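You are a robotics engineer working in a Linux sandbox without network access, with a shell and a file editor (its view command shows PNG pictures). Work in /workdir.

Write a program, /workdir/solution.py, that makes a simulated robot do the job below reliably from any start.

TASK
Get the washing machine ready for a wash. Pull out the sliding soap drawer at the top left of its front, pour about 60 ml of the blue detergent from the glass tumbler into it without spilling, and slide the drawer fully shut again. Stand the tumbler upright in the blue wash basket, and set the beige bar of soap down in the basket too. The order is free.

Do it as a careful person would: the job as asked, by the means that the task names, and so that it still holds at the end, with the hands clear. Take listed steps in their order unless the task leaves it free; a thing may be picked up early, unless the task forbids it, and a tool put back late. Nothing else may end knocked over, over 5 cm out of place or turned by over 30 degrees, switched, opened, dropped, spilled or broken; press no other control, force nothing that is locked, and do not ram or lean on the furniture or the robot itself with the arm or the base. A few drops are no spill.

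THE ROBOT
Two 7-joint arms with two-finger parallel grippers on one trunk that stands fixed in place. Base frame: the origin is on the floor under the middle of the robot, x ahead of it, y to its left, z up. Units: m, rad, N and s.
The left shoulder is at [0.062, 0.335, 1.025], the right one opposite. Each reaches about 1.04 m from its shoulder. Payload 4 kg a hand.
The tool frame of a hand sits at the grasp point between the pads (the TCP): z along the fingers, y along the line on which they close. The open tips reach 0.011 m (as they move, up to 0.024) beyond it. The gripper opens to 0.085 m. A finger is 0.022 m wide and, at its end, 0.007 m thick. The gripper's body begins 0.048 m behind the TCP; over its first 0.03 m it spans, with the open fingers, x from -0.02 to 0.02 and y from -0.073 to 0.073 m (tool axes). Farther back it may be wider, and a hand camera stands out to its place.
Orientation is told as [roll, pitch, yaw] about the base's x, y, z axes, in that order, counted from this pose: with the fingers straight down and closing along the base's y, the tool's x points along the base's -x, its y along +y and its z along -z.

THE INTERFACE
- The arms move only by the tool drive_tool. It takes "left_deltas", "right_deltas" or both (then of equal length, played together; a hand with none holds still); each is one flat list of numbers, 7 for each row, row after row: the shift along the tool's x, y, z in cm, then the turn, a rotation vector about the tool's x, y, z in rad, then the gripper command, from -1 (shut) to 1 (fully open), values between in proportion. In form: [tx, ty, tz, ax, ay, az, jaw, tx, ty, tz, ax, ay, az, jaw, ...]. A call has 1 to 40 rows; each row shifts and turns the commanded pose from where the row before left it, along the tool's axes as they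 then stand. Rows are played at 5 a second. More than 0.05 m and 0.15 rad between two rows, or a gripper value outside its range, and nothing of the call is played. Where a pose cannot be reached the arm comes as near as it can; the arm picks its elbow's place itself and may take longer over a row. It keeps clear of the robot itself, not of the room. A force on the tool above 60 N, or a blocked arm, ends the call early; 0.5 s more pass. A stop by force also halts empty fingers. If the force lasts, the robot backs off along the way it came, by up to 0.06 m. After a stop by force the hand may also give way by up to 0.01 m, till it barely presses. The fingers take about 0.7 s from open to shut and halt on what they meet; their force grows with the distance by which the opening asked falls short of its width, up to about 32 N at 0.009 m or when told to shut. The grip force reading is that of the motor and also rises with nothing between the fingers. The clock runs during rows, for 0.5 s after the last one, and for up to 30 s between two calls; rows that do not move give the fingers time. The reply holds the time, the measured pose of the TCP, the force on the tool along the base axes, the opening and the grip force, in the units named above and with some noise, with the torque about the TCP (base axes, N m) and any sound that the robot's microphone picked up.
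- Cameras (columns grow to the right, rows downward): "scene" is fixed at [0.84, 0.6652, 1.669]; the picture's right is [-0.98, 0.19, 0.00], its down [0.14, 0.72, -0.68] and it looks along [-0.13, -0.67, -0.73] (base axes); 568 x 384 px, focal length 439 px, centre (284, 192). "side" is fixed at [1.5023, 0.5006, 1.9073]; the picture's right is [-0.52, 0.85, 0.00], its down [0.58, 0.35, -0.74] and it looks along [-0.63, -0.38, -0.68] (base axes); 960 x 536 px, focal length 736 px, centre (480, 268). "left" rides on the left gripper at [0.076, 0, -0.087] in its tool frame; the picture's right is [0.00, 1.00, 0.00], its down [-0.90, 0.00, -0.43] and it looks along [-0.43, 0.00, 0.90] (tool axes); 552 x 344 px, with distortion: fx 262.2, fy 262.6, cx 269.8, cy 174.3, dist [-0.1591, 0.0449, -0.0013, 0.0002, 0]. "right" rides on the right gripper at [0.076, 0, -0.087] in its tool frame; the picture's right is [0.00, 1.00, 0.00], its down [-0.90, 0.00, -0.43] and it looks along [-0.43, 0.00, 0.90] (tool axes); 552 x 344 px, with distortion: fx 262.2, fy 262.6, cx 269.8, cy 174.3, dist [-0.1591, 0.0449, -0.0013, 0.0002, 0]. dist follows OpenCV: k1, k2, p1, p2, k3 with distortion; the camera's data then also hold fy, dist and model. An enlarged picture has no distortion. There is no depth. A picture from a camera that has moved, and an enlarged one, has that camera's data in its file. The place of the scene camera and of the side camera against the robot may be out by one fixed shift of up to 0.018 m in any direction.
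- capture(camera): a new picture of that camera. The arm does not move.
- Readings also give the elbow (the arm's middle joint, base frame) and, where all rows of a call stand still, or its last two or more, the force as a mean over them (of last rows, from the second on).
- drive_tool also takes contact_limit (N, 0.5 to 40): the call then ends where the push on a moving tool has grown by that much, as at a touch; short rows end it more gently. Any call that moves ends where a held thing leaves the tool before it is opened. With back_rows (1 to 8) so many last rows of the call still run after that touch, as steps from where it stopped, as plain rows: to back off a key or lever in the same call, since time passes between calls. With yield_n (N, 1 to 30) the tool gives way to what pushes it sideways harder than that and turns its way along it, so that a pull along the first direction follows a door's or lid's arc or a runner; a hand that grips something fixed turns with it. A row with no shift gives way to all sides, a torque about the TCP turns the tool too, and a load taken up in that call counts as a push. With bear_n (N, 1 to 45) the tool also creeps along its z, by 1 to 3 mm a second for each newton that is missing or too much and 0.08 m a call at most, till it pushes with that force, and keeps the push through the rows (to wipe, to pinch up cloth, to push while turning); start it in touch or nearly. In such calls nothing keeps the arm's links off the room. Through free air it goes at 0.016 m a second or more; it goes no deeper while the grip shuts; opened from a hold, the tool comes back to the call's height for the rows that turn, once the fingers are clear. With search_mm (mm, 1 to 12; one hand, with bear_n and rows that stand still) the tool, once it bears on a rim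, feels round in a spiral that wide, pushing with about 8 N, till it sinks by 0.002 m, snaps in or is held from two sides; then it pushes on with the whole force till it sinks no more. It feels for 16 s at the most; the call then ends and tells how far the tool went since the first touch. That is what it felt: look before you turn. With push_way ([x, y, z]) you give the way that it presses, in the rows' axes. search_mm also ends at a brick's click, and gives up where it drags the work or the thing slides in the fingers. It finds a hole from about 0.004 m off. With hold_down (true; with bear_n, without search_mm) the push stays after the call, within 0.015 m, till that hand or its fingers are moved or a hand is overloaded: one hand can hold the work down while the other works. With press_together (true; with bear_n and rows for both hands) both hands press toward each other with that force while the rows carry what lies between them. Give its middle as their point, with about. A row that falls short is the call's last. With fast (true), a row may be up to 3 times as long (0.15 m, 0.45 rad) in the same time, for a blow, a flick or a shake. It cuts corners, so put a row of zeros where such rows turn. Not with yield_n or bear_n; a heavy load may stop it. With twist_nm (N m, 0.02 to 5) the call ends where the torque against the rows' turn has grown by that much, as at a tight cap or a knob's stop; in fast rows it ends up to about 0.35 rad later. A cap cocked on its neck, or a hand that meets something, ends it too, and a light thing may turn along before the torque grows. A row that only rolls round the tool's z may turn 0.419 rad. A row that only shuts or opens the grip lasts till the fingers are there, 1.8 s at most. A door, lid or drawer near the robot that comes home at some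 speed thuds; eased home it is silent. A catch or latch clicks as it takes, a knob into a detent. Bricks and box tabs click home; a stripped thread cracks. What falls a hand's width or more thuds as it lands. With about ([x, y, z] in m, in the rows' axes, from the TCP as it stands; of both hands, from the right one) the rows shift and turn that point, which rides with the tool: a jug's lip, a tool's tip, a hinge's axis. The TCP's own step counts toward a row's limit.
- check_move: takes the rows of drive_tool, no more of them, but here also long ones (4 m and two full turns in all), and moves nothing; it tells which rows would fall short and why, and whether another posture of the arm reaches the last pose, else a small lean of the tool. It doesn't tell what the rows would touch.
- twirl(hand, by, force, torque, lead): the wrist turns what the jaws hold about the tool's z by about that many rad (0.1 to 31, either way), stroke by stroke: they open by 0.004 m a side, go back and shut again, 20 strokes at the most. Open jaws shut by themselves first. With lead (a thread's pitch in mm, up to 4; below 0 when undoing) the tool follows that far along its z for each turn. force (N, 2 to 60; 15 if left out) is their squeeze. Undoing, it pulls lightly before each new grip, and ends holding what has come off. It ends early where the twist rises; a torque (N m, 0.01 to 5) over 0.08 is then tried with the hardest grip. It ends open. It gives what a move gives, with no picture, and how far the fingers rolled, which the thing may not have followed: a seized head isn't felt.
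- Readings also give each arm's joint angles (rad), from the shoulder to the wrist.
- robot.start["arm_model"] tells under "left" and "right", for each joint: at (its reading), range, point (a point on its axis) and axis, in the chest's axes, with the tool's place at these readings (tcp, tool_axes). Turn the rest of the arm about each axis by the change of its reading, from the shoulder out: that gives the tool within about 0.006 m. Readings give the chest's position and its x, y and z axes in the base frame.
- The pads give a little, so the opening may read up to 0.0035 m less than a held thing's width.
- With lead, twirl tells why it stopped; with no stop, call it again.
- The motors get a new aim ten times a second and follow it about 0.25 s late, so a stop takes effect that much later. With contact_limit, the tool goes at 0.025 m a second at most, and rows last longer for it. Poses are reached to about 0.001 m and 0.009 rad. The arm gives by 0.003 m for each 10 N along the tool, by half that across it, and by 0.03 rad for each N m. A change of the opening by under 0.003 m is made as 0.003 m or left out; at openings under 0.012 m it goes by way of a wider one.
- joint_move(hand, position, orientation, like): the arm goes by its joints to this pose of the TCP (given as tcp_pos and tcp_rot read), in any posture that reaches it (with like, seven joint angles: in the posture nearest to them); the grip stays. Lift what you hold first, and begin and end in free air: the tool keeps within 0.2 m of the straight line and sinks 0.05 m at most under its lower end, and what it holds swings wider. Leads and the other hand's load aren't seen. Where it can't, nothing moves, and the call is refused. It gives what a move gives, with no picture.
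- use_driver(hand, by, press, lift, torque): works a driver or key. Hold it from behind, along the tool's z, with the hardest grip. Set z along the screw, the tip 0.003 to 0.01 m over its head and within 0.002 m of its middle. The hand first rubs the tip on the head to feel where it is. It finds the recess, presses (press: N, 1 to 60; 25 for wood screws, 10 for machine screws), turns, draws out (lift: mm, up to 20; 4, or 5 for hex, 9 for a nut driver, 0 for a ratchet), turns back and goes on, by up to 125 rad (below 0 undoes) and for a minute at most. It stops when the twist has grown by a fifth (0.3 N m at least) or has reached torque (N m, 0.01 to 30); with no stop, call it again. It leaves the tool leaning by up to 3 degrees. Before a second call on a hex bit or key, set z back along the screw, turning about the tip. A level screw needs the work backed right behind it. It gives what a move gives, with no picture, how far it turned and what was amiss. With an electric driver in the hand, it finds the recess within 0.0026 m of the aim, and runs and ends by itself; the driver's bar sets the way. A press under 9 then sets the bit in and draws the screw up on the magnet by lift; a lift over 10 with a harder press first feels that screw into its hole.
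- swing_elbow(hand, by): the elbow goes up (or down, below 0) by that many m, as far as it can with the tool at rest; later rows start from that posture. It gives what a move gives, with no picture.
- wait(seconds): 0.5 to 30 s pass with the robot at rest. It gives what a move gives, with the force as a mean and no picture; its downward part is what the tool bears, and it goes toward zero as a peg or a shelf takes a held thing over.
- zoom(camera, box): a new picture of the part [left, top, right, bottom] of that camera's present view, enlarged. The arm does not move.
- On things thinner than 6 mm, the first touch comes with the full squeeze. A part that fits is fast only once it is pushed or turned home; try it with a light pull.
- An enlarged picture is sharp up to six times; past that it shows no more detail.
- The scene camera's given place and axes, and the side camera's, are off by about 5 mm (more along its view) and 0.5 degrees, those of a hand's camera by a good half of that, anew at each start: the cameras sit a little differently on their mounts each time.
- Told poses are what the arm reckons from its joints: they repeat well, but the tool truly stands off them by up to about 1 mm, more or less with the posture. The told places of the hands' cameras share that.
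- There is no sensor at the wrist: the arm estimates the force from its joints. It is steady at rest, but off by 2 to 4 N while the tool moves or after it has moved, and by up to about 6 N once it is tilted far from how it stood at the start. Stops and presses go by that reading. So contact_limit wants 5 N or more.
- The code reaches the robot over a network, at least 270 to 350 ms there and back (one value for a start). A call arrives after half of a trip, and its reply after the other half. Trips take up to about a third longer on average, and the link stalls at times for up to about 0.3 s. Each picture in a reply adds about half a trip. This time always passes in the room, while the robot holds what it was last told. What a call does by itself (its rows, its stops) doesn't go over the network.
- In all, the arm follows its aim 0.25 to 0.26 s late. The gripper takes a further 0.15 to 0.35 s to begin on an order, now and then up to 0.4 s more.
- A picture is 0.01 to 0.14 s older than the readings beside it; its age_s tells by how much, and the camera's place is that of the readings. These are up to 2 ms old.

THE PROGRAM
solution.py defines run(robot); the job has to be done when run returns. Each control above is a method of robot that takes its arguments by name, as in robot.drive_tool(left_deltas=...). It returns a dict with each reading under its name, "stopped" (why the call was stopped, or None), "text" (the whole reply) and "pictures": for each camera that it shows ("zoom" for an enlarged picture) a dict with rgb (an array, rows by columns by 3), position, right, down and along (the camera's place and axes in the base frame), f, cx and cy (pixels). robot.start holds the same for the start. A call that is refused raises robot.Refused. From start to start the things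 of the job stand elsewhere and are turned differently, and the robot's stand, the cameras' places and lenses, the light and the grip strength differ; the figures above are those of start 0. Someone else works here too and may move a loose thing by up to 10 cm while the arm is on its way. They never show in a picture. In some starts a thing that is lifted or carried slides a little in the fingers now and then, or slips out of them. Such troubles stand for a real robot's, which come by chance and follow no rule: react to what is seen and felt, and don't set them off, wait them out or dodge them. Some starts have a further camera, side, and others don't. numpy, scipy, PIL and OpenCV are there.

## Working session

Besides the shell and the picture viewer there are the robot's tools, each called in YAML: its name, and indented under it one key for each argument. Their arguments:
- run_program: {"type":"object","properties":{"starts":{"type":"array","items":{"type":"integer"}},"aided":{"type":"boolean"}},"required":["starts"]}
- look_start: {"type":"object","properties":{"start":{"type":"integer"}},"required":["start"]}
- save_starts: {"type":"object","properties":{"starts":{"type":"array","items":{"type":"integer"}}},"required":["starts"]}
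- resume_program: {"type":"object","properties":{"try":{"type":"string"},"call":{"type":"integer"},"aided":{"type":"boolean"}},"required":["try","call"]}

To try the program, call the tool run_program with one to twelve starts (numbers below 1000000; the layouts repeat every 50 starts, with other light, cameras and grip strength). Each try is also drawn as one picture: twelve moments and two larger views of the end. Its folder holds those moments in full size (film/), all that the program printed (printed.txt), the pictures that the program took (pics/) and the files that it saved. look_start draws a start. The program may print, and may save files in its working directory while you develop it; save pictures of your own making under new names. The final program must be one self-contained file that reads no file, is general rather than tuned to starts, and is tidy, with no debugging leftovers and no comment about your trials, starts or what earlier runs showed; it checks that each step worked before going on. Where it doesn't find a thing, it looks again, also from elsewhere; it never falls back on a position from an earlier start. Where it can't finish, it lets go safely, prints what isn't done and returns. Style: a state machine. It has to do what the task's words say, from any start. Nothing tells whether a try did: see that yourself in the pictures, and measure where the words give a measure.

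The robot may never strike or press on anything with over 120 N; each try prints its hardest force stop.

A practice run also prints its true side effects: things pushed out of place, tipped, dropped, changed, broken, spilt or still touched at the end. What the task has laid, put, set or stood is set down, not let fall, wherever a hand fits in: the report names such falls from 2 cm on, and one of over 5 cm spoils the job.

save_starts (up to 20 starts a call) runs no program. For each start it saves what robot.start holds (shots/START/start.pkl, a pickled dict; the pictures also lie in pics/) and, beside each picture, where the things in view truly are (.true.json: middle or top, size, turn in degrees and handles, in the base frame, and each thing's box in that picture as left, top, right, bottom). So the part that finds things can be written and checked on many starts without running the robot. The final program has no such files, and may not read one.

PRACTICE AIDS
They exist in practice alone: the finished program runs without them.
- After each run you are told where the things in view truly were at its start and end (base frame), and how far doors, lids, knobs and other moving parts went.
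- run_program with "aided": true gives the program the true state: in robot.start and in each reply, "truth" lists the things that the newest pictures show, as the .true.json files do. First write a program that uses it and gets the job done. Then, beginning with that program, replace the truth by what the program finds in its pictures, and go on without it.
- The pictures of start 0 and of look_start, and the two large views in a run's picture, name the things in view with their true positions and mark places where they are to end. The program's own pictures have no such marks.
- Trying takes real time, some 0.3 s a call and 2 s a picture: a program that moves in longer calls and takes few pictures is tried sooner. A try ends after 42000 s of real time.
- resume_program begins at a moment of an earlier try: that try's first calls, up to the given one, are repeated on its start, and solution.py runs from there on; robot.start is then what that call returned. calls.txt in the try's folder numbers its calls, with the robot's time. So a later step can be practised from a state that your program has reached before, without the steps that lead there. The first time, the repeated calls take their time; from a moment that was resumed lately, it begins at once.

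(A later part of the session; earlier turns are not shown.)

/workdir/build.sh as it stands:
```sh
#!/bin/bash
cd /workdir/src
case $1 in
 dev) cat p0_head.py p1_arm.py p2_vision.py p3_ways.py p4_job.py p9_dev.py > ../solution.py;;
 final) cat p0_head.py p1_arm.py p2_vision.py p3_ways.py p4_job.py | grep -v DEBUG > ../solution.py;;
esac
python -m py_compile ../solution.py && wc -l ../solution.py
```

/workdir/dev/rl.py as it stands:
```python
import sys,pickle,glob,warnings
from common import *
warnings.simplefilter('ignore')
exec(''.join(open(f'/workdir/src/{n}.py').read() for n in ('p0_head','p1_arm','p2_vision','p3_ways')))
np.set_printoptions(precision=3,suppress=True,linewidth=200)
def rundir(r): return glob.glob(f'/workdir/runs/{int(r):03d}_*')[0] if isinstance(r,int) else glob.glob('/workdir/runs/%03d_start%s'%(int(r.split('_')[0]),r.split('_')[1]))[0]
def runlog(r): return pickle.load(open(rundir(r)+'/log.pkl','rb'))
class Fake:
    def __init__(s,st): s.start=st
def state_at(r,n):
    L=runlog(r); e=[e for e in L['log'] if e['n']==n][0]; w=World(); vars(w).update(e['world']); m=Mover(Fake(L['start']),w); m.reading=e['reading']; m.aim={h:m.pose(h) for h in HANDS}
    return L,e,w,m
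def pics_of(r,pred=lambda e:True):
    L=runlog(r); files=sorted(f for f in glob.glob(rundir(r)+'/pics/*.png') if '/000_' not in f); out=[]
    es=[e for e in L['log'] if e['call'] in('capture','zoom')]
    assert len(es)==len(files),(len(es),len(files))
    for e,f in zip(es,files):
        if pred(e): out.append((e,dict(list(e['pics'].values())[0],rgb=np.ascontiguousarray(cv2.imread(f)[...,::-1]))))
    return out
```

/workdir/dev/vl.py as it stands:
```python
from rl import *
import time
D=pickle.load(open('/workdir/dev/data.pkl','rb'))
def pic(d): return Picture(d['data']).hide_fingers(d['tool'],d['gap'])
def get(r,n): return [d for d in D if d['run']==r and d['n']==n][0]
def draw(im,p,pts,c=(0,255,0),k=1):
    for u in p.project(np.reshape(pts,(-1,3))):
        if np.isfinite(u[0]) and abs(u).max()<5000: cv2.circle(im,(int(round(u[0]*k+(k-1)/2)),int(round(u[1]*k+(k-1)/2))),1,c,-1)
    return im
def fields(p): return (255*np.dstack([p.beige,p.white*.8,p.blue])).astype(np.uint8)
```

```bash
cd /workdir; cat src/p1_arm.py; cat src/p9_dev.py; cat runs/020_start94/printed.txt; cat dev/common.py
```

```text
# --------------------------------------------------------------------------- arms and room

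class Arm:
    """Kinematics of one arm, for batches of postures."""

    def __init__(self, model, chest):
        self.at = np.array(model["at"])
        self.low, self.high = np.array(model["range"]).T
        self.points = np.array(model["point"]) + chest
        self.axes = unit(np.array(model["axis"]))
        self.tool = shift(*(np.array(model["tcp"]) + chest))
        self.tool[:3, :3] = Rotation.from_matrix(np.array(model["tool_axes"]).T).as_matrix()
        tool, points, axes = self.forward(np.zeros((1, 7)))
        self.signs = np.sign(axes[0].sum(1))
        self.straight_tool = tool[0, :3, :3]
        self.shoulder = np.array([*points[0, 0, :2], points[0, 1, 2]])
        self.upper, self.fore = np.diff(points[0, [1, 3, 5], 2])

    def forward(self, q):
        """Tool poses, and a point and the axis of every joint."""
        rot, offset = np.tile(np.eye(3), (len(q), 1, 1)), np.zeros((len(q), 3))
        points, axes = [], []
        for point, axis, angle in zip(self.points, self.axes, (q - self.at).T[..., None, None]):
            points.append(rot @ point + offset)
            axes.append(rot @ axis)
            k = np.cross(np.eye(3), axis)
            rot = rot @ (np.eye(3) + np.sin(angle) * k + (1 - np.cos(angle)) * (k @ k))
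            offset = points[-1] - rot @ point
        moved = shift(*offset.T)
        moved[:, :3, :3] = rot
        return moved @ self.tool, np.stack(points, 1), np.stack(axes, 1)

    def pursue(self, q, target, rounds):
        """Least joint motion towards the target poses, which is how the arm itself moves."""
        for _ in range(rounds):
            tool, points, axes = self.forward(q)
            jac = np.concatenate([np.cross(axes, place_of(tool)[:, None] - points), 0.3 * axes], 2)
            spin = np.cross(tool[:, :3, :3], target[..., :3, :3], axis=-2).sum(-1) / 2
            miss = np.concatenate([place_of(target) - place_of(tool), 0.3 * spin], 1)
            gram = jac.transpose(0, 2, 1) @ jac + 2e-5 * np.eye(6)
            q = q + np.clip((jac @ np.linalg.solve(gram, miss[..., None]))[..., 0], -0.4, 0.4)
        return q

    def stretch(self, poses):
        """Distance from the shoulder to the wrist."""
        return norm(place_of(poses) - WRIST_TO_TCP * poses[..., :3, 2] - self.shoulder)

    def postures(self, poses, swivel, flip):
        """Joint angles for poses, the elbow swung from its top place, the wrist either way."""
        line = place_of(poses) - WRIST_TO_TCP * poses[:, :3, 2] - self.shoulder
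        span = np.clip(norm(line), 0.2, self.upper + self.fore - 1e-3)
        side = unit(np.cross([0, 0, 1.0], line))
        out = (np.cos(swivel)[:, None] * np.cross(unit(line), side) + np.sin(swivel)[:, None] * side)
        cos = (self.upper ** 2 + span ** 2 - self.fore ** 2) / (2 * self.upper * span)
        upper = cos[:, None] * unit(line) + np.sqrt(1 - cos ** 2)[:, None] * out
        hinge = np.cross(out, unit(line))
        elbow = np.stack([np.cross(hinge, upper), hinge, upper], -1)
        bend = np.arccos((span ** 2 - self.upper ** 2 - self.fore ** 2) / (2 * self.upper * self.fore))
        forearm = elbow @ turn("y", bend)[:, :3, :3]
        wrist = forearm.transpose(0, 2, 1) @ poses[:, :3, :3] @ self.straight_tool.T

        def angles(rot, sign):
            return [np.arctan2(sign * rot[:, 1, 2], sign * rot[:, 0, 2]),
                    sign * np.arccos(np.clip(rot[:, 2, 2], -1, 1)),
                    np.arctan2(sign * rot[:, 2, 1], -sign * rot[:, 2, 0])]

        ahead = np.where((upper * line)[:, :2].sum(1) >= 0, 1, -1)
        q = np.stack(angles(elbow, ahead) + [bend] + angles(wrist, flip), 1) * self.signs
        return self.pursue(q, poses, 4)

    def joint_room(self, q):
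        return np.minimum(q - self.low, self.high - q).min(-1)

    @staticmethod
    def links(points):
        """Middles of spheres along the upper arm and the forearm."""
        shoulder, elbow, wrist = (points[..., i, None, :] for i in (1, 3, 5))
        upper = shoulder + (elbow - shoulder) * np.array([[0.52], [0.68], [0.84], [1.0]])
        return np.concatenate([upper, elbow + (wrist - elbow) * np.arange(1, 6)[:, None] / 6], -2)


def tip_reach(gap):
    """How far the finger tips stand out beyond the TCP."""
    return 0.024 - 0.013 * (gap / FULL_GAP) ** 2.6


def hand_spheres(gap, held_gap=None):
    """The hand as spheres in the tool frame: x, y, z, radius, wanted clearance."""
    tip = tip_reach(gap if held_gap is None else held_gap)
    spheres = [(0, 0, -0.31, 0.052, 0.04), (0, 0, -0.27, 0.044, 0.03), (0, 0, -0.09, 0.03, 0.02),
               (-0.043, 0, -0.091, 0.02, 0.02), (-0.043, 0, -0.109, 0.02, 0.02),
               (0.08, 0, -0.097, 0.024, 0.02)]
    spheres += [(0, 0, z, 0.039, 0.02) for z in np.linspace(-0.24, -0.12, 6)]
    for s in (-1, 1):
        spheres += [(0.055, s * 0.026, -0.148, 0.026, 0.02), (0, s * 0.015, -0.07, 0.024, 0.02),
                    (0, s * (0.038 + 0.22 * gap), -0.078, 0.021, 0.02),
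                    (0, s * (gap / 2 + 0.014), tip - 0.055, 0.021, 0.015),
                    (0, s * (gap / 2 + 0.005), tip - 0.026, 0.013, 0.01)]
        spheres += [(x, s * (gap / 2 + 0.004), tip - 0.006, 0.0075, 0.008) for x in (-0.005, 0.005)]
    return np.array(spheres)


def behind_the_tips(spheres):
    return spheres[spheres[:, 2] < -0.03]


def box_distance(points, low, high):
    out = np.maximum(np.subtract(low, points), points - high)
    return norm(np.maximum(out, 0)) + np.minimum(out.max(-1), 0)


class World:
    """What is known of the room and the things, and how far points are from them."""

    # Keep-out boxes (low corner, high corner) in the machine's frame.
    ROOM = [((TOP_X[0], TOP_Y[0], 0), (TOP_X[1], TOP_Y[1], TOP)),       # the machine
            ((-0.008, -0.215, 0.75), (0.03, -0.16, 0.805)),             # its dial
            ((-0.035, -0.43, 0), (0.03, 0.05, 0.675)),                  # its door
            ((0.58, -2, 0), (2, 2, 3)),                                 # the wall
            ((0.27, -2, 1.39), (1, 0.02, 3)),                           # the wall cupboard
            ((0.22, 0.22, 0.85), (1, 2, 3)),                            # heater and taps
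            ((-0.03, 0.16, 0), (1, 2, 0.89)),                           # the sink
            ((0.03, -2, 0), (1, -0.5, 0.85)),                           # the side table
            ((0.08, -2, 0), (1, -0.74, 1.05))]                          # what stands on it
    # The robot's own beam, column, mast and arm bases, and all behind it, in the base frame.
    BODY = [((-0.11, -0.5, 0.65), (0.175, 0.5, 0.75)), ((-0.12, -0.12, 0), (0.12, 0.12, 0.7)),
            ((-0.1, -0.04, 0), (-0.02, 0.04, 2)), ((-2, -2, 0), (-0.2, 2, 3)),
            ((0.01, 0.275, 0), (0.11, 0.385, 1.07)), ((0.01, -0.385, 0), (0.11, -0.275, 1.07))]

    def __init__(self):
        self.machine = self.basket = self.soap = self.tumbler = None
        self.soap_size = SOAP
        self.drawer_out = 0.0

    def basket_distance(self, points):
        local = apply(inv(self.basket), points)
        up = np.clip(local[..., 2:] / BASKET_HEIGHT, 0, 1)
        half = np.add(BASKET_BASE, up * np.subtract(BASKET_RIM, BASKET_BASE)) - 0.005
        out = np.abs(local[..., :2]) - half + BASKET_CORNER
        wall = norm(np.maximum(out, 0)) + np.minimum(out.max(-1), 0) - BASKET_CORNER
        wall_distance = np.hypot(wall, np.maximum(local[..., 2] - BASKET_HEIGHT + 0.004, 0)) - 0.005
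        return wall_distance, wall

    def in_basket(self, pose):
        return self.basket is not None and self.basket_distance(place_of(pose)[None])[1][0] < 0

    def ground(self, pose):
        """The height of what a thing at this place stands on."""
        return TOP + BASKET_FLOOR * self.in_basket(pose)

    def stand(self, name, pose):
        """Note that a thing stands under this pose."""
        setattr(self, name, planar(*place_of(pose)[:2], yaw_of(pose) if name == "soap" else 0.0, self.ground(pose)))

    def things_distance(self, points, skip=()):
        near = np.full(points.shape[:-1], 1.0)
        if self.basket is not None:
            near = np.minimum(near, self.basket_distance(points)[0])
        if self.soap is not None and "soap" not in skip:
            x, y, z = self.soap_size
            local = apply(inv(self.soap), points)
            near = np.minimum(near, box_distance(local, (-x / 2, -y / 2, 0), (x / 2, y / 2, z)))
        if self.tumbler is not None and "tumbler" not in skip:
            local = points - place_of(self.tumbler)
            out = np.stack([norm(local[..., :2]) - TUMBLER_RADII[1], local[..., 2] - TUMBLER_HEIGHT], -1)
            near = np.minimum(near, norm(np.maximum(out, 0)) + np.minimum(out.max(-1), 0))
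        return near

    def distance(self, points, skip=()):
        room = list(self.ROOM)
        if "drawer" not in skip:
            room += [((TOP_X[0] - self.drawer_out, -0.107, 0.725), (0.03, 0.107, DRAWER_TOP)),
                     ((-self.drawer_out, -0.063, 0.74), (0.03, 0.063, 0.767))]
        if self.basket is None:
            room += [((TOP_X[0], TOP_Y[0], 0), (TOP_X[1], TOP_Y[1], TOP + BASKET_HEIGHT))]
        near = self.things_distance(points, skip).ravel()
        flat = points.reshape(-1, 3)
        for boxes, local in ((room, apply(inv(self.machine), flat)), (self.BODY, flat)):
            for low, high in boxes:
                close = np.flatnonzero(((local > np.subtract(low, 0.12)) & (local < np.add(high, 0.12))).all(1))
                near[close] = np.minimum(near[close], box_distance(local[close], low, high))
        return near.reshape(points.shape[:-1])


# --------------------------------------------------------------------------- moving

class Mover:
    """Plans motions of the arms within their joints' ranges and clear of the room, and plays them."""

    DOWN = np.diag([-1.0, 1.0, -1.0])       # the tool's axes at orientation [0, 0, 0]
    LINK_RADIUS = 0.058

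    def __init__(self, robot, world):
        self.robot, self.world, self.reading = robot, world, robot.start
        chest = np.array(robot.start["chest position"])
        self.arms = {hand: Arm(robot.start["arm_model"][hand], chest) for hand in HANDS}
        self.aim = {hand: self.pose(hand) for hand in HANDS}
        self.jaw = {hand: 1.0 for hand in HANDS}
        self.rest = {}      # the posture in which each arm waits while the other works
        self.sounds = ""    # what has been heard during moves
        self.random = np.random.default_rng(0)

    def pose(self, hand):
        pose = shift(*self.reading[hand + "_tcp_pos"])
        pose[:3, :3] = Rotation.from_euler("xyz", self.reading[hand + "_tcp_rot"]).as_matrix() @ self.DOWN
        return pose

    def joints(self, hand):
        return np.array(self.reading[hand + "_joint angles"])

    def gap(self, hand):
        return self.reading[hand + "_finger_gap"]

    def grip_force(self, hand):
        return self.reading[hand + "_gripper_force"]

    def squeezes(self, hand):
        """Whether something keeps the fingers from the opening that was asked."""
        return self.gap(hand) > (self.jaw[hand] + 1) / 2 * FULL_GAP + 0.0012 or self.grip_force(hand) > 2.5

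    # ---- costs: infinite where a motion is not possible, near zero where it has room to spare

    @staticmethod
    def crowding(clear, wanted):
        """Cost of the clearances (n, steps, spheres)."""
        least = clear.min(1)
        cost = shortfall(least, wanted)
        return np.where((least < 0.2 * wanted).any(1), np.inf, 3 * cost.max(1) + 0.3 * cost.sum(1))

    def other_arm_distance(self, hand, points):
        other = HANDS[hand == "left"]
        tool, joints, _ = self.arms[other].forward(self.rest.get(other, self.joints(other))[None])
        near = np.full(points.shape[:-1], 1.0)
        for a, b, radius in ((joints[0, 1], joints[0, 3], 0.07), (joints[0, 3], joints[0, 5], 0.07),
                             (joints[0, 5], place_of(tool[0]), 0.1)):
            share = np.clip((points - a) @ (b - a) / ((b - a) @ (b - a)), 0, 1)
            near = np.minimum(near, norm(points - a - share[..., None] * (b - a)) - radius)
        return near

    def hand_cost(self, poses, spheres, skip=()):
        points = apply(poses, spheres[:, :3])
        return self.crowding(self.world.distance(points, skip) - spheres[:, 3], spheres[:, 4])

    def reach_cost(self, hand, poses):
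        arm = self.arms[hand]
        stretch = arm.stretch(poses)
        spare = arm.upper + arm.fore - stretch.max(1)
        cost = 3 * shortfall(spare, 0.04) + 2 * shortfall(stretch.min(1) - 0.25, 0.1)
        return np.where((spare < 0.003) | (stretch.min(1) < 0.26), np.inf, cost)

    def arm_clearances(self, hand, q, spheres):
        """For postures (n, steps, 7): the tool poses, the links' clearances, the hand's from the other arm."""
        arm = self.arms[hand]
        tool, joints, _ = arm.forward(q.reshape(-1, 7))
        tool = tool.reshape(q.shape[:2] + (4, 4))
        links = arm.links(joints).reshape(q.shape[:2] + (-1, 3))
        clear = np.minimum(self.world.distance(links), self.other_arm_distance(hand, links)) - self.LINK_RADIUS
        return tool, clear, self.other_arm_distance(hand, apply(tool, spheres[:, :3])) - spheres[:, 3]

    def posture_cost(self, hand, q, spheres):
        """Cost of sequences of postures, and their tool poses."""
        tool, links, hands = self.arm_clearances(hand, q, spheres)
        room = self.arms[hand].joint_room(q).min(1)
        cost = self.crowding(links, 0.05) + self.crowding(hands, 0.06) + 4 * shortfall(room, 0.45)
        return np.where(room < 0.08, np.inf, cost), tool

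    # ---- planning

    def plan(self, keys, cost, spheres, hands=HANDS, skip=(), from_here=False, load=None):
        """The best of the options keys (n, k, 4, 4): which hand, which option, which first posture.

        cost: one for each option, or for each hand and option.
        from_here: the hand goes on from where it is; else it may first travel to any posture.
        load: the spheres of a held thing, in the tool frame.
        """
        costs = dict(zip(hands, np.broadcast_to(cost, (len(hands), len(keys)))))
        ranked = []
        for hand in hands:
            total = costs[hand] + self.reach_cost(hand, keys)
            fit = np.flatnonzero(np.isfinite(total))
            fit = fit[np.argsort(total[fit])[:2500]]
            if len(fit):
                total[fit] += self.hand_cost(keys[fit], spheres, skip)
                ranked += [(total[i], hand, i) for i in fit if np.isfinite(total[i])]
        ranked.sort()
        size, found, first = 150 if from_here else 20, [], 0
        for stride in (1, 1, 1, 2, 2, 3, 4, 6, 8, 12, 16, 24, 32):
            batch, first = ranked[first:first + size * stride:stride], first + size * stride
            if not batch or found and min(f[0] for f in found) < batch[0][0] + 0.1 + 0.1 * stride:
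                break
            for hand in hands:
                picks = np.array([i for _, h, i in batch if h == hand], int)
                if len(picks):
                    found += self.rehearse(hand, keys, picks, costs[hand], spheres, skip, from_here, load)
        for total, hand, index, q in sorted(found, key=lambda f: f[0])[:12:2]:
            way = None if from_here else self.way_to(hand, q)
            if from_here or way is not None:
                return SimpleNamespace(hand=hand, index=index, keys=keys[index], way=way, cost=total)
        raise NoWay("no clear way for the arm")

    def rate(self, hand, keys, spheres, skip):
        """The cost of each of a few options for this hand."""
        costs = np.full(len(keys), np.inf)
        for total, _, index, _ in self.rehearse(hand, keys, np.arange(len(keys)), np.zeros(len(keys)), spheres, skip):
            costs[index] = min(costs[index], total)
        return costs

    def rehearse(self, hand, keys, picks, cost, spheres, skip, from_here=False, load=None):
        """Follow the picked options as the arm would; gives (cost, hand, option, first posture)."""
        arm, keys = self.arms[hand], keys[picks]
        if from_here:
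            keys = np.concatenate([np.broadcast_to(self.aim[hand], keys[:, :1].shape), keys], 1)
        path = [keys[:, :1]]
        for a, b in zip(keys.swapaxes(0, 1), keys.swapaxes(0, 1)[1:]):
            far, angle = apart(a, b)
            steps = int(max(far.max() / 0.025, angle.max() / 0.12)) + 1
            path.append(blend(a, b, np.arange(1, steps + 1) / steps))
        path = np.concatenate(path, 1)
        ahead = path[:, 1:] if from_here else path
        base = cost[picks] + self.hand_cost(ahead, spheres, skip) + self.reach_cost(hand, ahead)
        if load is not None:
            clear = self.world.things_distance(apply(ahead, load[:, :3]), skip) - load[:, 3]
            base += self.crowding(clear, load[:, 4])
        usable = np.flatnonzero(np.isfinite(base))
        if not len(usable):
            return []
        if from_here:
            which, q = usable, np.tile(self.joints(hand), (len(usable), 1))
        else:
            o = options(which=usable, swivel=np.arange(-75, 76, 25) * DEG, flip=(1, -1))
            which, q = o.which, arm.postures(path[o.which, 0], o.swivel, o.flip)
        postures = []
        for targets in path[which].swapaxes(0, 1):
            q = arm.pursue(q, targets, 2)
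            postures.append(q)
        postures = np.stack(postures, 1)
        total, tool = self.posture_cost(hand, postures[:, 1:] if from_here else postures, spheres)
        far, angle = apart(tool, ahead[which])
        total += base[which] + np.where((far + 0.3 * angle).max(1) > 0.004, np.inf, 0)
        if path.shape[1] > 1:
            far, angle = apart(path[which, 1:], path[which, :-1])
            haste = np.abs(np.diff(postures, axis=1)).max(2) / (far / 0.3 + angle + 0.02)
            total += 0.1 * np.clip(haste.max(1) - 2, 0, None) ** 2
        if not from_here:
            change = np.abs(postures[:, 0] - self.joints(hand))
            total += 0.03 * change.sum(1) + 0.15 * o.swivel ** 2
        return [(t, hand, picks[w], p[0]) for t, w, p in zip(total, which, postures) if np.isfinite(t)]

    def way_to(self, hand, goal):
        """Postures to pass on the way to a goal posture, or None: straight, else bent round what is in the way."""
        arm, start, spheres = self.arms[hand], self.joints(hand), hand_spheres(FULL_GAP)
        weights = np.array([np.interp(np.linspace(0, 3, 49), range(4), knot) for knot in np.eye(4)]).T

        def judge(vias):
            q = weights[:, :1] * start + weights[:, 1:3] @ vias + weights[:, 3:] * goal
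            tool, links, hands = self.arm_clearances(hand, q, spheres)
            room = self.world.distance(apply(tool, spheres[:, :3])) - spheres[:, 3]
            clear = np.concatenate([links, hands, room], 2)
            needed = 0.05
            for end in (0, -1):
                gone = apart(tool, tool[:, [end]])[0][..., None]
                needed = np.minimum(needed, 0.7 * clear[:, [end]].min(2, keepdims=True) - 0.002 + 0.15 * gone)
            lack = np.clip(needed - clear, 0, None).max(2)
            return lack.max(1) < 0.003, 20 * lack.sum(1) + 0.2 * norm(np.diff(q, axis=1)).sum(1)

        straight = start + (goal - start) * np.array([[1 / 3], [2 / 3]])
        if judge(straight[None])[0][0]:
            return [goal]
        for spread in (0.25, 0.5, 0.8):
            vias, best = straight[None], None
            for round_ in range(7):
                noise = self.random.standard_normal((60, 2, 7)) + self.random.standard_normal((60, 1, 7))
                tried = vias[np.arange(60) % len(vias)] + 0.7 * spread * 0.8 ** round_ * noise
                vias = np.concatenate([vias, np.clip(tried, arm.low + 0.25, arm.high - 0.25)])
                clear, cost = judge(vias)
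                best = vias[np.where(clear, cost, np.inf).argmin()] if clear.any() else best
                vias = vias[np.argsort(cost)[:5]]
                if best is not None and round_ >= 2:
                    return [*best, goal]
        return None

    # ---- acting

    def travel(self, hand, way):
        """Go by the joints, in hops so short that the tool keeps near their straight lines."""
        arm = self.arms[hand]
        for goal in way:
            start = self.joints(hand)
            postures = start + (goal - start) * np.linspace(0, 1, 25)[:, None]
            tools = arm.forward(postures)[0]
            first = 0
            while first < 24:
                for last in range(24, first, -1):
                    line = np.linspace(place_of(tools[first]), place_of(tools[last]), last - first + 1)
                    if norm(line - place_of(tools[first:last + 1])).max() < 0.04:
                        break
                self.hop(hand, tools[last], postures[last])
                first = last

    def hop(self, hand, pose, posture):
        rot = pose[:3, :3] @ self.DOWN
        yaw = np.arctan2(rot[1, 0], rot[0, 0])
        rest = turn("z", -yaw)[:3, :3] @ rot
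        angles = [np.arctan2(-rest[1, 2], rest[1, 1]), np.arctan2(-rest[2, 0], rest[0, 0]), yaw]
        try:
            self.reading = self.robot.joint_move(hand=hand, position=place_of(pose).tolist(),
                                                 orientation=[float(a) for a in angles],
                                                 like=posture.tolist())
        except self.robot.Refused as refusal:
            raise Trouble(f"a move by the joints was refused ({refusal})")
        self.aim[hand] = pose
        self.settle(hand)
        if self.reading["stopped"]:
            raise Trouble(self.reading["stopped"])

    def settle(self, hand, pressing=False):
        """Take the measured pose for the commanded one after a stop, and where the two part with no load."""
        far, angle = apart(self.aim[hand], self.pose(hand))
        if self.reading["stopped"] or not pressing and (far > 0.002 or angle > 0.014):
            self.aim[hand] = self.pose(hand)
        return far, angle

    def drive(self, hand, keys, speed=0.12, spin=0.5, **feel):
        """Go straight through key poses, easing in and out.  Gives whether a touch held the tool back."""
        poses = [self.aim[hand]]
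        for key in np.reshape(keys, (-1, 4, 4)):
            far, angle = apart(poses[-1], key)
            steps = int(max(far / speed, angle / spin) / ROW_S) + 1
            poses += list(blend(poses[-1], key, np.arange(1, steps + 1) / steps))
        while len(poses) > 1:
            part, poses = poses[:39], poses[min(38, len(poses) - 1):]
            part.insert(1, blend(part[0], part[1], [0.35])[0])
            part.insert(-1, blend(part[-2], part[-1], [0.65])[0])
            steps = inv(np.array(part[:-1])) @ np.array(part[1:])
            rows = np.column_stack([100 * place_of(steps), rotvec(steps[:, :3, :3]),
                                    np.full(len(steps), self.jaw[hand])])
            self.reading = self.robot.drive_tool(**{hand + "_deltas": rows.ravel().tolist()}, **feel)
            self.aim[hand] = part[-1]
            self.sounds += str(self.reading.get("heard", ""))
            stopped, feeling = self.reading["stopped"], "contact_limit" in feel
            far, angle = self.settle(hand, feeling)
            if feeling and ("as much as was asked" in stopped if stopped else far > 0.012):
                return True
            if stopped:
                raise Trouble(stopped)
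            if far > 0.012 or angle > 0.07:
                raise Trouble("the arm fell short of its aim")
        return False

    def set_gap(self, hand, gap):
        """Open or shut the fingers; gives the opening that they reach."""
        self.jaw[hand] = float(np.clip(2 * gap / FULL_GAP - 1, -1, 1))
        self.reading = self.robot.drive_tool(**{hand + "_deltas": [0.0] * 6 + [self.jaw[hand]]})
        return self.gap(hand)

    def wait(self, seconds):
        self.reading = self.robot.wait(seconds=seconds)



# ------------- development only
import pickle, time, traceback, sys
np.set_printoptions(precision=4, suppress=True, linewidth=200)
import builtins
DETAIL = open('detail.txt', 'w')
def say(*a): builtins.print(*a, file=DETAIL, flush=True)
def print(*a, **k): builtins.print(*a, **k); say(*a)
T0 = time.time()
JOB = []; LOG = []; STATE = ['']
class Spy:
    def __init__(s, r):
        s.r, s.start, s.Refused, s.n = r, r.start, r.Refused, 0; s.last = r.start
    def __getattr__(s, name):
        def call(**kw):
            try: rep = getattr(s.r, name)(**kw)
            except s.Refused as e:
                print('   REFUSED', name, e); raise
            s.n += 1
            if 'left_tcp_pos' in rep: s.last = rep
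            j = JOB[0]; h = j.hand or 'left'
            if rep.get('stopped'): (say if 'as was asked' in rep['stopped'] else print)(f"   #{s.n} t={rep['t']:.0f} stop: {rep['stopped'][:70]} F={rep[h+'_contact_force']}")
            if rep.get('heard'): say(f'   #{s.n} heard', rep['heard'])
            f = sys._getframe(1); stack = []
            while f: stack.append(f.f_code.co_name); f = f.f_back
            w = j.world
            LOG.append(dict(n=s.n, wall=time.time() - T0, call=name, kw=kw, state=STATE[0], stack=stack[:6], hand=j.hand, held=j.held and dict(vars(j.held)),
                world={k: v for k, v in vars(w).items()}, reading={k: v for k, v in s.last.items() if k not in ('pictures', 'truth', 'arm_model')}, text=rep.get('text'), truth=rep.get('truth'),
                pics={k: {a: b for a, b in p.items() if a != 'rgb'} for k, p in rep.get('pictures', {}).items()}))
            return rep
        return call
def run(robot):
    robot.start['pictures'].pop('side', None)
    spy = Spy(robot); job = Job(spy); JOB.append(job)
    def wrap_state(name):
        fn = getattr(job, name)
        def w():
            STATE[0] = name
            if name not in ('choose', 'begin'): say(f"== #{spy.n} t={spy.last['t']:.0f} wall={time.time() - T0:.0f} {name}")
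            return fn()
        setattr(job, name, w)
    for name in STATES: wrap_state(name)
    plan = job.mover.plan
    def loud(*a, **k):
        t = time.process_time(); p = plan(*a, **k); z = p.keys[min(2, len(p.keys) - 1)][:3, 2]
        say(f"   plan {p.hand} cost {p.cost:.1f} hd {(np.arctan2(z[1], z[0]) - yaw_of(job.world.machine)) / DEG:.0f} dip {-np.arcsin(z[2]) / DEG:.0f}"); return p
    job.mover.plan = loud
    push = job.push_handle
    def loud_push(*a):
        x = push(*a); say(f"   touch {x} tips at {job.tips_x():.4f}"); return x
    job.push_handle = loud_push
    find = job.find
    def loud_find(name, *a, **k):
        DEBUG.clear(); x = find(name, *a, **k); p = getattr(job.world, name)
        say(f"   #{spy.n} {name} " + ('none' if x is None else f"{place_of(p)[:2].round(3)} {yaw_of(p) / DEG:.0f} moved {1000 * x:.0f}"), DEBUG[-1].round(2) if DEBUG else ''); return x
    job.find = loud_find
    seen = job.seen_in_hand
    def loud_seen():
        DEBUG.clear(); x = seen()
        say(f"   #{spy.n} in hand", None if x is None else (1000 * (x - job.held.seen)).round(), DEBUG[-1].round(2) if DEBUG else '', f"gap {job.mover.gap(job.hand):.4f} F {job.mover.grip_force(job.hand):.0f}"); return x
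    job.seen_in_hand = loud_seen
    for fname in ('find_machine', 'find_machine_roughly'):
        def loud_m(*a, fn=globals()[fname], fname=fname):
            DEBUG.clear(); p = fn(*a); say(f"   #{spy.n} {fname}", None if p is None else f"{place_of(p)[:2].round(3)} {yaw_of(p) / DEG:.1f}", np.round(DEBUG[-1], 2) if DEBUG else ''); return p
        globals()[fname] = loud_m
    try: job.run()
    except Exception: traceback.print_exc(file=sys.stdout)
    print(f"== end #{spy.n} t={spy.last['t']:.0f} wall={time.time() - T0:.0f}")
    pickle.dump(dict(log=LOG, start={k: v for k, v in robot.start.items()}), open('log.pkl', 'wb'))
STATES = 'choose begin survey measure_machine find_things finish recover give_up take_for_basket bring_nearer stow open_drawer shut_drawer take_to_pour pour gauge gauge_from_afar'.split()
stow: the basket or the held thing keeps moving
recover: no clear way for the arm
recover: no clear way for the arm
recover: no clear way for the arm
recover: no clear way for the arm
recover: no clear way for the arm
recover: no clear way for the arm
recover: no clear way for the arm
recover: no clear way for the arm
Not done: the soap is not in the basket
Not done: the dose of detergent is not in the drawer
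Not done: the tumbler does not stand in the basket
import pickle, json, glob, numpy as np, cv2
def load(s): return pickle.load(open(f'/workdir/shots/{s}/start.pkl','rb'))
def truth(s):
    T={}
    for f in glob.glob(f'/workdir/shots/{s}/pics/*.true.json'):
        for t in json.load(open(f))['things']: T.setdefault(t['name'],t)
    return T
def sheet(ims,cols,path,labels=None,scale=1.0):
    ims=[cv2.resize(i,None,fx=scale,fy=scale,interpolation=cv2.INTER_AREA if scale<1 else cv2.INTER_CUBIC) if scale!=1 else i.copy() for i in ims]
    h=max(i.shape[0] for i in ims); w=max(i.shape[1] for i in ims)
    rows=(len(ims)+cols-1)//cols
    S=np.zeros((rows*h,cols*w,3),np.uint8)
    for k,i in enumerate(ims):
        if i.ndim==2: i=np.dstack([i]*3)
        i=np.ascontiguousarray(i)
        if labels: cv2.putText(i,str(labels[k]),(3,16),cv2.FONT_HERSHEY_SIMPLEX,0.55,(255,255,0),2)
        S[k//cols*h:k//cols*h+i.shape[0],k%cols*w:k%cols*w+i.shape[1]]=i
    cv2.imwrite(path,S[...,::-1])
```

```bash
cd /workdir; sed -i "/robot.start\['pictures'\].pop('side', None)/d" src/p9_dev.py; ./build.sh dev; grep -c DETAIL solution.py; ls runs/020_start94 runs/020_start93; cat runs/020_start93/printed.txt; cat dev/mk.sh; cat dev/ed.py
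```

```text
2039 ../solution.py
2
runs/020_start93:
calls.txt
film
film.png
pics
printed.txt
solution.py

runs/020_start94:
calls.txt
film
film.png
pics
printed.txt
solution.py
find_things: not to be found: tumbler
112 ml in the tumbler, 0 ml poured
53 ml in the tumbler, 60 ml poured
#!/bin/bash
a=("$@"); n=$((${#a[@]}/2))
OMP_NUM_THREADS=1 timeout 560 python mock.py ${a[@]:0:$n} > p1.txt 2>&1 &  OMP_NUM_THREADS=1 timeout 560 python mock.py ${a[@]:$n} > p2.txt 2>&1; wait; cat p1.txt p2.txt | grep -v "ml in the tumbler\|released .* -\?[0-3] mm" | cut -c1-200
def sub(f,pairs):
    f='/workdir/src/'+f; s=open(f).read()
    for a,b in pairs:
        assert s.count(a)==1,(f,a,s.count(a))
        s=s.replace(a,b)
    open(f,'w').write(s)
def between(f,a,b,new):
    f='/workdir/src/'+f; s=open(f).read(); assert s.count(a)==1,(a,s.count(a)); i=s.index(a); j=s.index(b,i+1)
    open(f,'w').write(s[:i]+new+s[j:])
```

run_program:
  starts: [94,93]

```text
start 94: the program ran to its end; ended at 446 s after 183 calls; force stops 0; side effects: none; picture: runs/021_start94/film.png
truly, at the start (base frame, m): washing machine soap drawer middle [0.872, 0.169, 0.77], slid to 0.0 (shut 0.0, open 0.2); detergent tumbler middle [0.892, 0.118, 0.895], turned 142.0 degrees; wash basket middle [0.95, -0.217, 0.905], turned 45.0 degrees; laundry soap middle [0.591, -0.055, 0.87], turned 23.0 degrees; red pepper middle [0.47, -0.33, 0.815], turned -135.0 degrees; washing machine start button middle [0.501, -0.084, 0.76], slid to -0.0 (shut 0.0, open 0.002)
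truly, at the end (base frame, m): washing machine soap drawer middle [0.872, 0.169, 0.77], slid to -0.0 (shut 0.0, open 0.2); detergent tumbler middle [1.004, -0.186, 0.899], turned 95.0 degrees; wash basket middle [0.951, -0.217, 0.905], turned 45.0 degrees; laundry soap middle [0.916, -0.255, 0.874], turned -4.0 degrees; pepper roaster lid middle [0.358, -0.627, 0.938], turned to -0.0 degrees (shut 0.0, open 100.0); pepper roaster dial middle [0.263, -0.532, 0.838], turned to 0.0 degrees (shut 0.0, open 180.0); pepper roaster middle [0.381, -0.649, 0.861], turned -135.0 degrees; red pepper middle [0.47, -0.33, 0.815], turned -135.0 degrees
truly, parts that move: washing machine soap drawer slides from 0 (shut) to 200 (open) mm: 0 at the start, 0 to 168.8 on the way, -0 at the end; washing machine start button slides from 0 (shut) to 2 (open) mm: -0 at the start, -0 to -0 on the way, -0 at the end; pepper roaster lid turns from 0 (shut) to 100 (open) degrees: -0 at the start, -0 to -0 on the way, -0 at the end; pepper roaster dial turns from 0 (shut) to 180 (open) degrees: 0 at the start, 0 to 0 on the way, 0 at the end; washing machine program dial turns from 0 (shut) to 315 (open) degrees: -0 at the start, -0 to -0 on the way, -0 at the end; washing machine door turns from 0 (shut) to 130 (open) degrees: 0 at the start, 0 to 0 on the way, 0 at the end; washing machine power button slides from 0 (shut) to 2 (open) mm: -0 at the start, -0 to -0 on the way, -0 at the end
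116 ml in the tumbler, 0 ml poured
71 ml in the tumbler, 45 ml poured
46 ml in the tumbler, 70 ml poured
== end #183 t=445 wall=1654

start 93: the program ran to its end; ended at 370 s after 151 calls; force stops 0; side effects: none; picture: runs/021_start93/film.png
truly, at the start (base frame, m): washing machine soap drawer middle [0.597, 0.186, 0.77], slid to 0.0 (shut 0.0, open 0.2); detergent tumbler middle [0.641, 0.181, 0.895], turned -19.0 degrees; wash basket middle [0.886, 0.149, 0.905], turned -71.0 degrees; laundry soap middle [0.553, -0.152, 0.87], turned -88.0 degrees; washing machine program dial middle [0.506, 0.005, 0.776], turned to -0.0 degrees (shut 0.0, open 315.0); washing machine power button middle [0.514, -0.15, 0.76], slid to -0.0 (shut 0.0, open 0.002); washing machine start button middle [0.514, -0.255, 0.76], slid to -0.0 (shut 0.0, open 0.002)
truly, at the end (base frame, m): washing machine soap drawer middle [0.597, 0.186, 0.77], slid to -0.0 (shut 0.0, open 0.2); detergent tumbler middle [0.955, 0.077, 0.899], turned 11.0 degrees; wash basket middle [0.886, 0.149, 0.905], turned -71.0 degrees; laundry soap middle [0.904, 0.187, 0.874], turned -10.0 degrees
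truly, parts that move: washing machine soap drawer slides from 0 (shut) to 200 (open) mm: 0 at the start, 0 to 169.7 on the way, -0 at the end; washing machine program dial turns from 0 (shut) to 315 (open) degrees: -0 at the start, -0 to -0 on the way, -0 at the end; washing machine power button slides from 0 (shut) to 2 (open) mm: -0 at the start, -0 to -0 on the way, -0 at the end; washing machine start button slides from 0 (shut) to 2 (open) mm: -0 at the start, -0 to -0 on the way, -0 at the end; boiler tap turns from 0 (shut) to 90 (open) degrees: 0 at the start, 0 to 0 on the way, 0 at the end; cold tap turns from 0 (shut) to 85 (open) degrees: 0 at the start, 0 to 0 on the way, 0 at the end; washing machine door turns from 0 (shut) to 130 (open) degrees: 0 at the start, 0 to 0 on the way, 0 at the end; pepper roaster dial turns from 0 (shut) to 180 (open) degrees: 0 at the start, 0 to 0 on the way, 0 at the end
113 ml in the tumbler, 0 ml poured
52 ml in the tumbler, 61 ml poured
== end #151 t=370 wall=1315
```

```bash
cd /workdir; cut -c1-130 runs/021_start94/detail.txt
```

```text
== #0 t=0 wall=0 survey
   #0 find_machine_roughly [0.794 0.267] -46.1 [4.62 2.43]
   plan left cost 0.5 hd 116 dip 70
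   plan right cost 0.2 hd 16 dip 70
   #6 find_machine_roughly [0.792 0.259] -46.1 [8.32 3.8 ]
== #6 t=20 wall=46 measure_machine
   plan left cost 2.6 hd 15 dip 60
   #10 find_machine [0.806 0.245] -44.7 [ 1.19  1.2   0.72 -6.94]
== #10 t=31 wall=64 find_things
   #11 basket none [30. 38. 87. -5.]
   #11 soap [ 0.597 -0.053] 21 moved 0 [0.6  0.48 0.35 0.  ]
   #12 tumbler [0.898 0.118] 0 moved 0 [ 0.85  0.    0.12 -6.  ]
   plan left cost 0.4 hd 45 dip 35
   #14 basket [ 0.962 -0.216] 44 moved 0 [ 64. 100.  64.  -5.]
== #14 t=41 wall=86 take_for_basket
   plan right cost 0.9 hd 66 dip 55
   #20 soap [ 0.59  -0.059] 22 moved 10 [0.75 0.56 0.63 0.  ]
   #20 basket none [19.  5. 88. -3.]
   #21 tumbler none [ 0.05  0.02  0.12 -5.13]
   #23 soap [ 0.59  -0.059] 23 moved 1 [0.87 0.52 0.69 0.  ]
   #25 soap [ 0.59  -0.059] 22 moved 1 [0.86 0.51 0.71 0.  ]
   #28 in hand [-2.  2.  6.] [0.77] gap 0.0520 F 10
   #30 in hand [0. 0. 0.] [0.77] gap 0.0520 F 10
   #32 in hand [-0. -0.  1.] [0.72] gap 0.0520 F 10
== #32 t=79 wall=181 stow
   plan right cost 0.6 hd 40 dip 55
   #34 in hand [-2. -0.  2.] [0.8] gap 0.0520 F 10
   #35 basket [ 0.949 -0.22 ] 46 moved 18 [51. 48. 97.  3.]
   plan right cost 0.3 hd 40 dip 55
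   #37 in hand [-2.  0.  2.] [0.8] gap 0.0520 F 10
   #38 basket [ 0.944 -0.224] 44 moved 11 [52. 47. 78.  5.]
   plan right cost 0.2 hd 40 dip 55
   #40 in hand [-2.  0.  2.] [0.8] gap 0.0520 F 10
   #41 basket [ 0.945 -0.222] 44 moved 3 [51. 47. 82.  5.]
   #43 t=105 stop: stopped in row 13 (right hand): the force on the tool changed by as mu F=[-0.7, -1.3, 2.4]
   #46 soap [ 0.913 -0.258] -4 moved 2 [0.93 0.47 0.59 0.  ]
== #46 t=109 wall=281 open_drawer
   plan left cost 0.2 hd 0 dip -0
   #57 t=142 stop: stopped in row 10 (left hand): the force on the tool changed by as muc F=[-0.7, 2.4, -2.8]
   touch True tips at -0.0069
== #64 t=161 wall=379 take_to_pour
   plan left cost 0.3 hd 15 dip 20
   #69 tumbler [0.9   0.118] 0 moved 1 [ 0.51  0.   -1.25]
   #69 basket [ 0.959 -0.222] 45 moved 18 [48. 86. 84. -2.]
   #70 tumbler [0.9   0.118] 0 moved 0 [ 0.51  0.   -1.13]
116 ml in the tumbler, 0 ml poured
   #73 tumbler [0.9   0.117] 0 moved 1 [ 0.53  0.   -1.5 ]
   #75 tumbler [0.9   0.117] 0 moved 0 [ 0.58  0.   -1.38]
   #78 in hand [-2. -3.  1.] [0.7 0. ] gap 0.0592 F 28
   #80 in hand [0. 0. 1.] [0.71 0.  ] gap 0.0592 F 28
   #82 in hand [-0.  0.  0.] [0.71 0.  ] gap 0.0592 F 28
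== #82 t=188 wall=443 pour
   plan left cost 0.0 hd 14 dip 55
   #84 in hand [0. 1. 0.] [0.65 0.  ] gap 0.0592 F 28
   #86 in hand [0. 0. 2.] [0.71 0.  ] gap 0.0592 F 28
   #88 in hand [ 2. -0.  1.] [0.62 0.  ] gap 0.0592 F 28
   #90 in hand [ 3. -1.  1.] [0.57 0.  ] gap 0.0572 F 27
   #93 in hand [ 4. -0.  0.] [0.58 0.  ] gap 0.0572 F 28
== #96 t=233 wall=786 gauge
   #97 in hand [ 3. -1.  4.] [0.62 0.  ] gap 0.0572 F 28
   plan left cost 0.5 hd 0 dip 20
   plan right cost 0.5 hd 60 dip 32
   #99 in hand [-1.  1. -2.] [0.47 0.  ] gap 0.0572 F 27
   #101 t=248 stop: stopped in row 16 (left hand): the force on the tool changed by as muc F=[-1.1, 1.1, -1.7]
   #104 tumbler [ 0.722 -0.031] 0 moved 4 [ 0.64  0.   -1.38]
71 ml in the tumbler, 45 ml poured
== #105 t=251 wall=833 take_to_pour
   plan left cost 0.2 hd 0 dip 20
   #108 tumbler [ 0.722 -0.031] 0 moved 0 [ 0.58  0.   -1.38]
   #108 basket [ 0.962 -0.223] 45 moved 4 [ 44. 100.  68.  -3.]
   #110 tumbler [ 0.724 -0.033] 0 moved 2 [ 0.49  0.   -2.88]
   #112 tumbler [ 0.722 -0.031] 0 moved 2 [ 0.63  0.   -1.38]
   #115 in hand [-1. -4.  1.] [0.58 0.  ] gap 0.0576 F 29
   #117 in hand [ 0. -0.  0.] [0.58 0.  ] gap 0.0576 F 28
   #119 in hand [ 0. -0.  0.] [0.39 0.  ] gap 0.0576 F 28
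== #119 t=274 wall=887 pour
   plan left cost 0.1 hd 7 dip 56
   #121 in hand [0. 1. 0.] [0.61 0.  ] gap 0.0576 F 28
   #123 in hand [ 1. -0.  1.] [0.59 0.  ] gap 0.0572 F 29
   #125 in hand [1. 0. 0.] [0.45 0.  ] gap 0.0572 F 28
   #127 in hand [1. 0. 1.] [0.55 0.  ] gap 0.0572 F 28
   #130 in hand [1. 0. 1.] [0.77 0.  ] gap 0.0572 F 28
== #133 t=318 wall=1177 gauge
   #134 in hand [-1.  1.  4.] [0.63 0.  ] gap 0.0572 F 28
   plan left cost 0.5 hd 0 dip 20
   plan right cost 0.6 hd 60 dip 32
   #136 in hand [11. -0.  6.] [0.42 0.  ] gap 0.0556 F 24
   #137 in hand [-0.  0.  0.] [0.43 0.2 ] gap 0.0556 F 24
   plan left cost 0.1 hd -15 dip 20
   plan right cost 0.6 hd 60 dip 32
   #139 in hand [-0. -0. -1.] [0.38 0.  ] gap 0.0556 F 24
   #140 t=336 stop: stopped in row 20 (left hand): the force on the tool changed by as muc F=[-0.9, -0.2, -0.6]
   #143 tumbler [ 0.7   -0.006] 0 moved 10 [ 0.66  0.   -1.62]
46 ml in the tumbler, 70 ml poured
== #144 t=340 wall=1234 shut_drawer
   plan left cost 0.1 hd 0 dip -0
   #151 t=368 stop: stopped in row 16 (left hand): the force on the tool changed by as muc F=[-1.4, 2.5, -3.8]
   #151 heard click
   touch True tips at 0.0000
== #152 t=372 wall=1495 take_for_basket
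   plan right cost 0.7 hd 75 dip 32
   #158 tumbler [ 0.691 -0.004] 0 moved 9 [0.98 0.   1.  ]
   #158 basket none [44. 55. 77.  4.]
   #160 tumbler [ 0.691 -0.004] 0 moved 0 [0.99 0.   0.88]
   #162 tumbler [ 0.692 -0.005] 0 moved 1 [0.99 0.   0.13]
   #165 in hand [-0.  2.  1.] [1. 0.] gap 0.0612 F 29
   #167 in hand [0. 0. 0.] [1. 0.] gap 0.0612 F 29
   #169 in hand [ 0. -1. -1.] [1. 0.] gap 0.0612 F 28
== #169 t=408 wall=1579 stow
   plan right cost 1.7 hd 50 dip 32
   #171 in hand [ 1.  0. -2.] [0.88 0.27] gap 0.0612 F 29
   #172 basket [ 0.949 -0.22 ] 45 moved 14 [29. 45. 91.  2.]
   plan right cost 0.1 hd 50 dip 32
   #174 in hand [ 1.  0. -2.] [0.79 0.28] gap 0.0612 F 29
   #175 basket [ 0.948 -0.22 ] 45 moved 1 [33. 52. 92.  2.]
   #180 tumbler [ 1.002 -0.189] 0 moved 2 [ 0.93  0.   -2.37]
== #180 t=435 wall=1639 finish
== end #183 t=445 wall=1654
```

```bash
cd /workdir; head -40 runs/021_start93/detail.txt | cut -c1-130; cat dev/d1.py; cat dev/x3.py
```

```text
== #0 t=0 wall=0 survey
   #0 find_machine_roughly [0.498 0.19 ] -0.4 [5.21 3.71]
   plan left cost 0.7 hd 80 dip 70
   plan right cost 0.3 hd -50 dip 70
   #6 find_machine_roughly [0.499 0.205] -0.8 [9.59 6.77]
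== #6 t=20 wall=46 measure_machine
   plan right cost 0.1 hd -0 dip 70
   #10 find_machine [0.494 0.184] 0.5 [ 1.17  1.07  0.85 -2.56]
== #10 t=30 wall=67 find_things
   #11 basket none [25. 20. 96. -3.]
   #11 soap [ 0.557 -0.157] 93 moved 0 [0.62 0.4  0.49 0.  ]
   #12 tumbler [0.643 0.18 ] 0 moved 0 [ 0.76  0.    0.2  -5.13]
   plan left cost 0.4 hd -45 dip 35
   #18 basket [0.883 0.152] 109 moved 0 [69. 95. 83.  4.]
== #18 t=47 wall=101 take_for_basket
   plan left cost 0.2 hd -88 dip 45
   #20 soap [ 0.552 -0.15 ] 92 moved 9 [0.78 0.46 0.51 0.  ]
   #20 basket none [1. 0. 0. 0.]
   #20 tumbler none [0.02 0.01 2.  ]
   #22 soap [ 0.552 -0.149] 92 moved 1 [0.84 0.51 0.76 0.  ]
   #24 soap [ 0.552 -0.148] 93 moved 2 [0.83 0.54 0.7  0.  ]
   #27 in hand [-2.  1.  5.] [0.63] gap 0.0519 F 14
   #29 in hand [ 0. -0. -0.] [0.62] gap 0.0519 F 13
   #31 in hand [-3. -2.  6.] [0.58] gap 0.0519 F 13
== #31 t=72 wall=173 stow
   plan left cost 0.1 hd -20 dip 45
   #33 in hand [ 1.  1. -6.] [0.81] gap 0.0519 F 13
   #34 basket [0.882 0.15 ] 109 moved 2 [52. 58. 96.  5.]
   plan left cost 0.1 hd -10 dip 45
   #36 in hand [ 0. -1.  0.] [0.8] gap 0.0519 F 14
   #37 basket [0.88  0.149] 109 moved 3 [44. 48. 96.  7.]
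   #39 t=98 stop: stopped in row 22 (left hand): the force on the tool changed by as muc F=[-0.7, -0.7, 1.1]
   #42 soap [0.898 0.187] -9 moved 1 [0.92 0.51 0.54 0.  ]
== #42 t=102 wall=269 open_drawer
   plan left cost 2.3 hd 48 dip 22
   #50 t=124 stop: stopped in row 12 (left hand): the force on the tool changed by as muc F=[-1.9, -0.7, 0.2]
   touch True tips at -0.0033
== #57 t=142 wall=346 take_to_pour
   plan right cost 0.4 hd 0 dip 20
   #65 tumbler [0.643 0.181] 0 moved 1 [ 0.5   0.    0.31 -0.  ]
from rl import *
import re,os
R=[]
for d in sorted(glob.glob('/workdir/runs/01[5689]_*')):
    v=[tuple(map(int,m)) for m in re.findall(r'(\d+) ml in the tumbler, (\d+) ml poured',open(d+'/printed.txt').read())]
    full=v[0][0]; left=[a for a,b in v if b>0][0]; tilt=tilt_to_keep(full-60)
    head=brentq(lambda h:retained_ml(tilt,h)-left,-.01,.02)
    R.append((full,tilt/DEG,full-left,1000*head,int(d.split('start')[1])))
R=np.array(sorted(R))
for lo,hi in((0,97),(97,105),(105,115),(115,200)):
    k=(R[:,0]>=lo)&(R[:,0]<hi); print(lo,hi,'tilt',R[k,1].mean().round(),'dose',R[k,2].astype(int),R[k,2].mean().round(1),'head',R[k,3].mean().round(2),R[k,3].std().round(2))
print(R[:,2].mean(),R[:,2].std(),np.polyfit(R[:,1],R[:,3],1))
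from vl import *
def look(r,ns):
    out=[]
    for e,p in pics_of(r,lambda e:e['n'] in ns):
        im=cv2.resize(p['rgb'],(552,344)); cv2.putText(im,f"{r} #{e['n']}",(4,16),0,.5,(0,255,0),1); out.append(im)
    return out
ims=[]
for a in sys.argv[1:]:
    r,ns=a.split(':'); ims+=look(r,[int(n) for n in ns.split(',')])
ims+=[ims[0]*0]*(-len(ims)%3)
cv2.imwrite('a.png',np.vstack([np.hstack(ims[i:i+3]) for i in range(0,len(ims),3)])[...,::-1])
```

```bash
cd /workdir/dev; cat vl.py rl.py; python x3.py 021_start94:82,88,90,93,97,99,130,134,136
```

```text
from rl import *
import time
D=pickle.load(open('/workdir/dev/data.pkl','rb'))
def pic(d): return Picture(d['data']).hide_fingers(d['tool'],d['gap'])
def get(r,n): return [d for d in D if d['run']==r and d['n']==n][0]
def draw(im,p,pts,c=(0,255,0),k=1):
    for u in p.project(np.reshape(pts,(-1,3))):
        if np.isfinite(u[0]) and abs(u).max()<5000: cv2.circle(im,(int(round(u[0]*k+(k-1)/2)),int(round(u[1]*k+(k-1)/2))),1,c,-1)
    return im
def fields(p): return (255*np.dstack([p.beige,p.white*.8,p.blue])).astype(np.uint8)
import sys,pickle,glob,warnings
from common import *
warnings.simplefilter('ignore')
exec(''.join(open(f'/workdir/src/{n}.py').read() for n in ('p0_head','p1_arm','p2_vision','p3_ways')))
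np.set_printoptions(precision=3,suppress=True,linewidth=200)
def rundir(r): return glob.glob(f'/workdir/runs/{int(r):03d}_*')[0] if isinstance(r,int) else glob.glob('/workdir/runs/%03d_start%s'%(int(r.split('_')[0]),r.split('_')[1]))[0]
def runlog(r): return pickle.load(open(rundir(r)+'/log.pkl','rb'))
class Fake:
    def __init__(s,st): s.start=st
def state_at(r,n):
    L=runlog(r); e=[e for e in L['log'] if e['n']==n][0]; w=World(); vars(w).update(e['world']); m=Mover(Fake(L['start']),w); m.reading=e['reading']; m.aim={h:m.pose(h) for h in HANDS}
    return L,e,w,m
def pics_of(r,pred=lambda e:True):
    L=runlog(r); files=sorted(f for f in glob.glob(rundir(r)+'/pics/*.png') if '/000_' not in f); out=[]
    es=[e for e in L['log'] if e['call'] in('capture','zoom')]
    assert len(es)==len(files),(len(es),len(files))
    for e,f in zip(es,files):
        if pred(e): out.append((e,dict(list(e['pics'].values())[0],rgb=np.ascontiguousarray(cv2.imread(f)[...,::-1]))))
    return outTraceback (most recent call last):
  File "/workdir/dev/x3.py", line 9, in <module>
    r,ns=a.split(':'); ims+=look(r,[int(n) for n in ns.split(',')])
                            ~~~~^^^^^^^^^^^^^^^^^^^^^^^^^^^^^^^^^^^
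  File "/workdir/dev/x3.py", line 4, in look
    for e,p in pics_of(r,lambda e:e['n'] in ns):
               ~~~~~~~^^^^^^^^^^^^^^^^^^^^^^^^^
  File "/workdir/dev/rl.py", line 14, in pics_of
    L=runlog(r); files=sorted(f for f in glob.glob(rundir(r)+'/pics/*.png') if '/000_' not in f); out=[]
  File "/workdir/dev/rl.py", line 7, in runlog
    def runlog(r): return pickle.load(open(rundir(r)+'/log.pkl','rb'))
                                           ~~~~~~^^^
  File "/workdir/dev/rl.py", line 6, in rundir
    def rundir(r): return glob.glob(f'/workdir/runs/{int(r):03d}_*')[0] if isinstance(r,int) else glob.glob('/workdir/runs/%03d_start%s'%(int(r.split('_')[0]),r.split('_')[1]))[0]
                                                                                                  ~~~~~~~~~~~~~~~~~~~~~~~~~~~~~~~~~~~~~~~~~~~~~~~~~~~~~~~~~~~~~~~~~~~~~~~~~~~~~~^^^
IndexError: list index out of range
```

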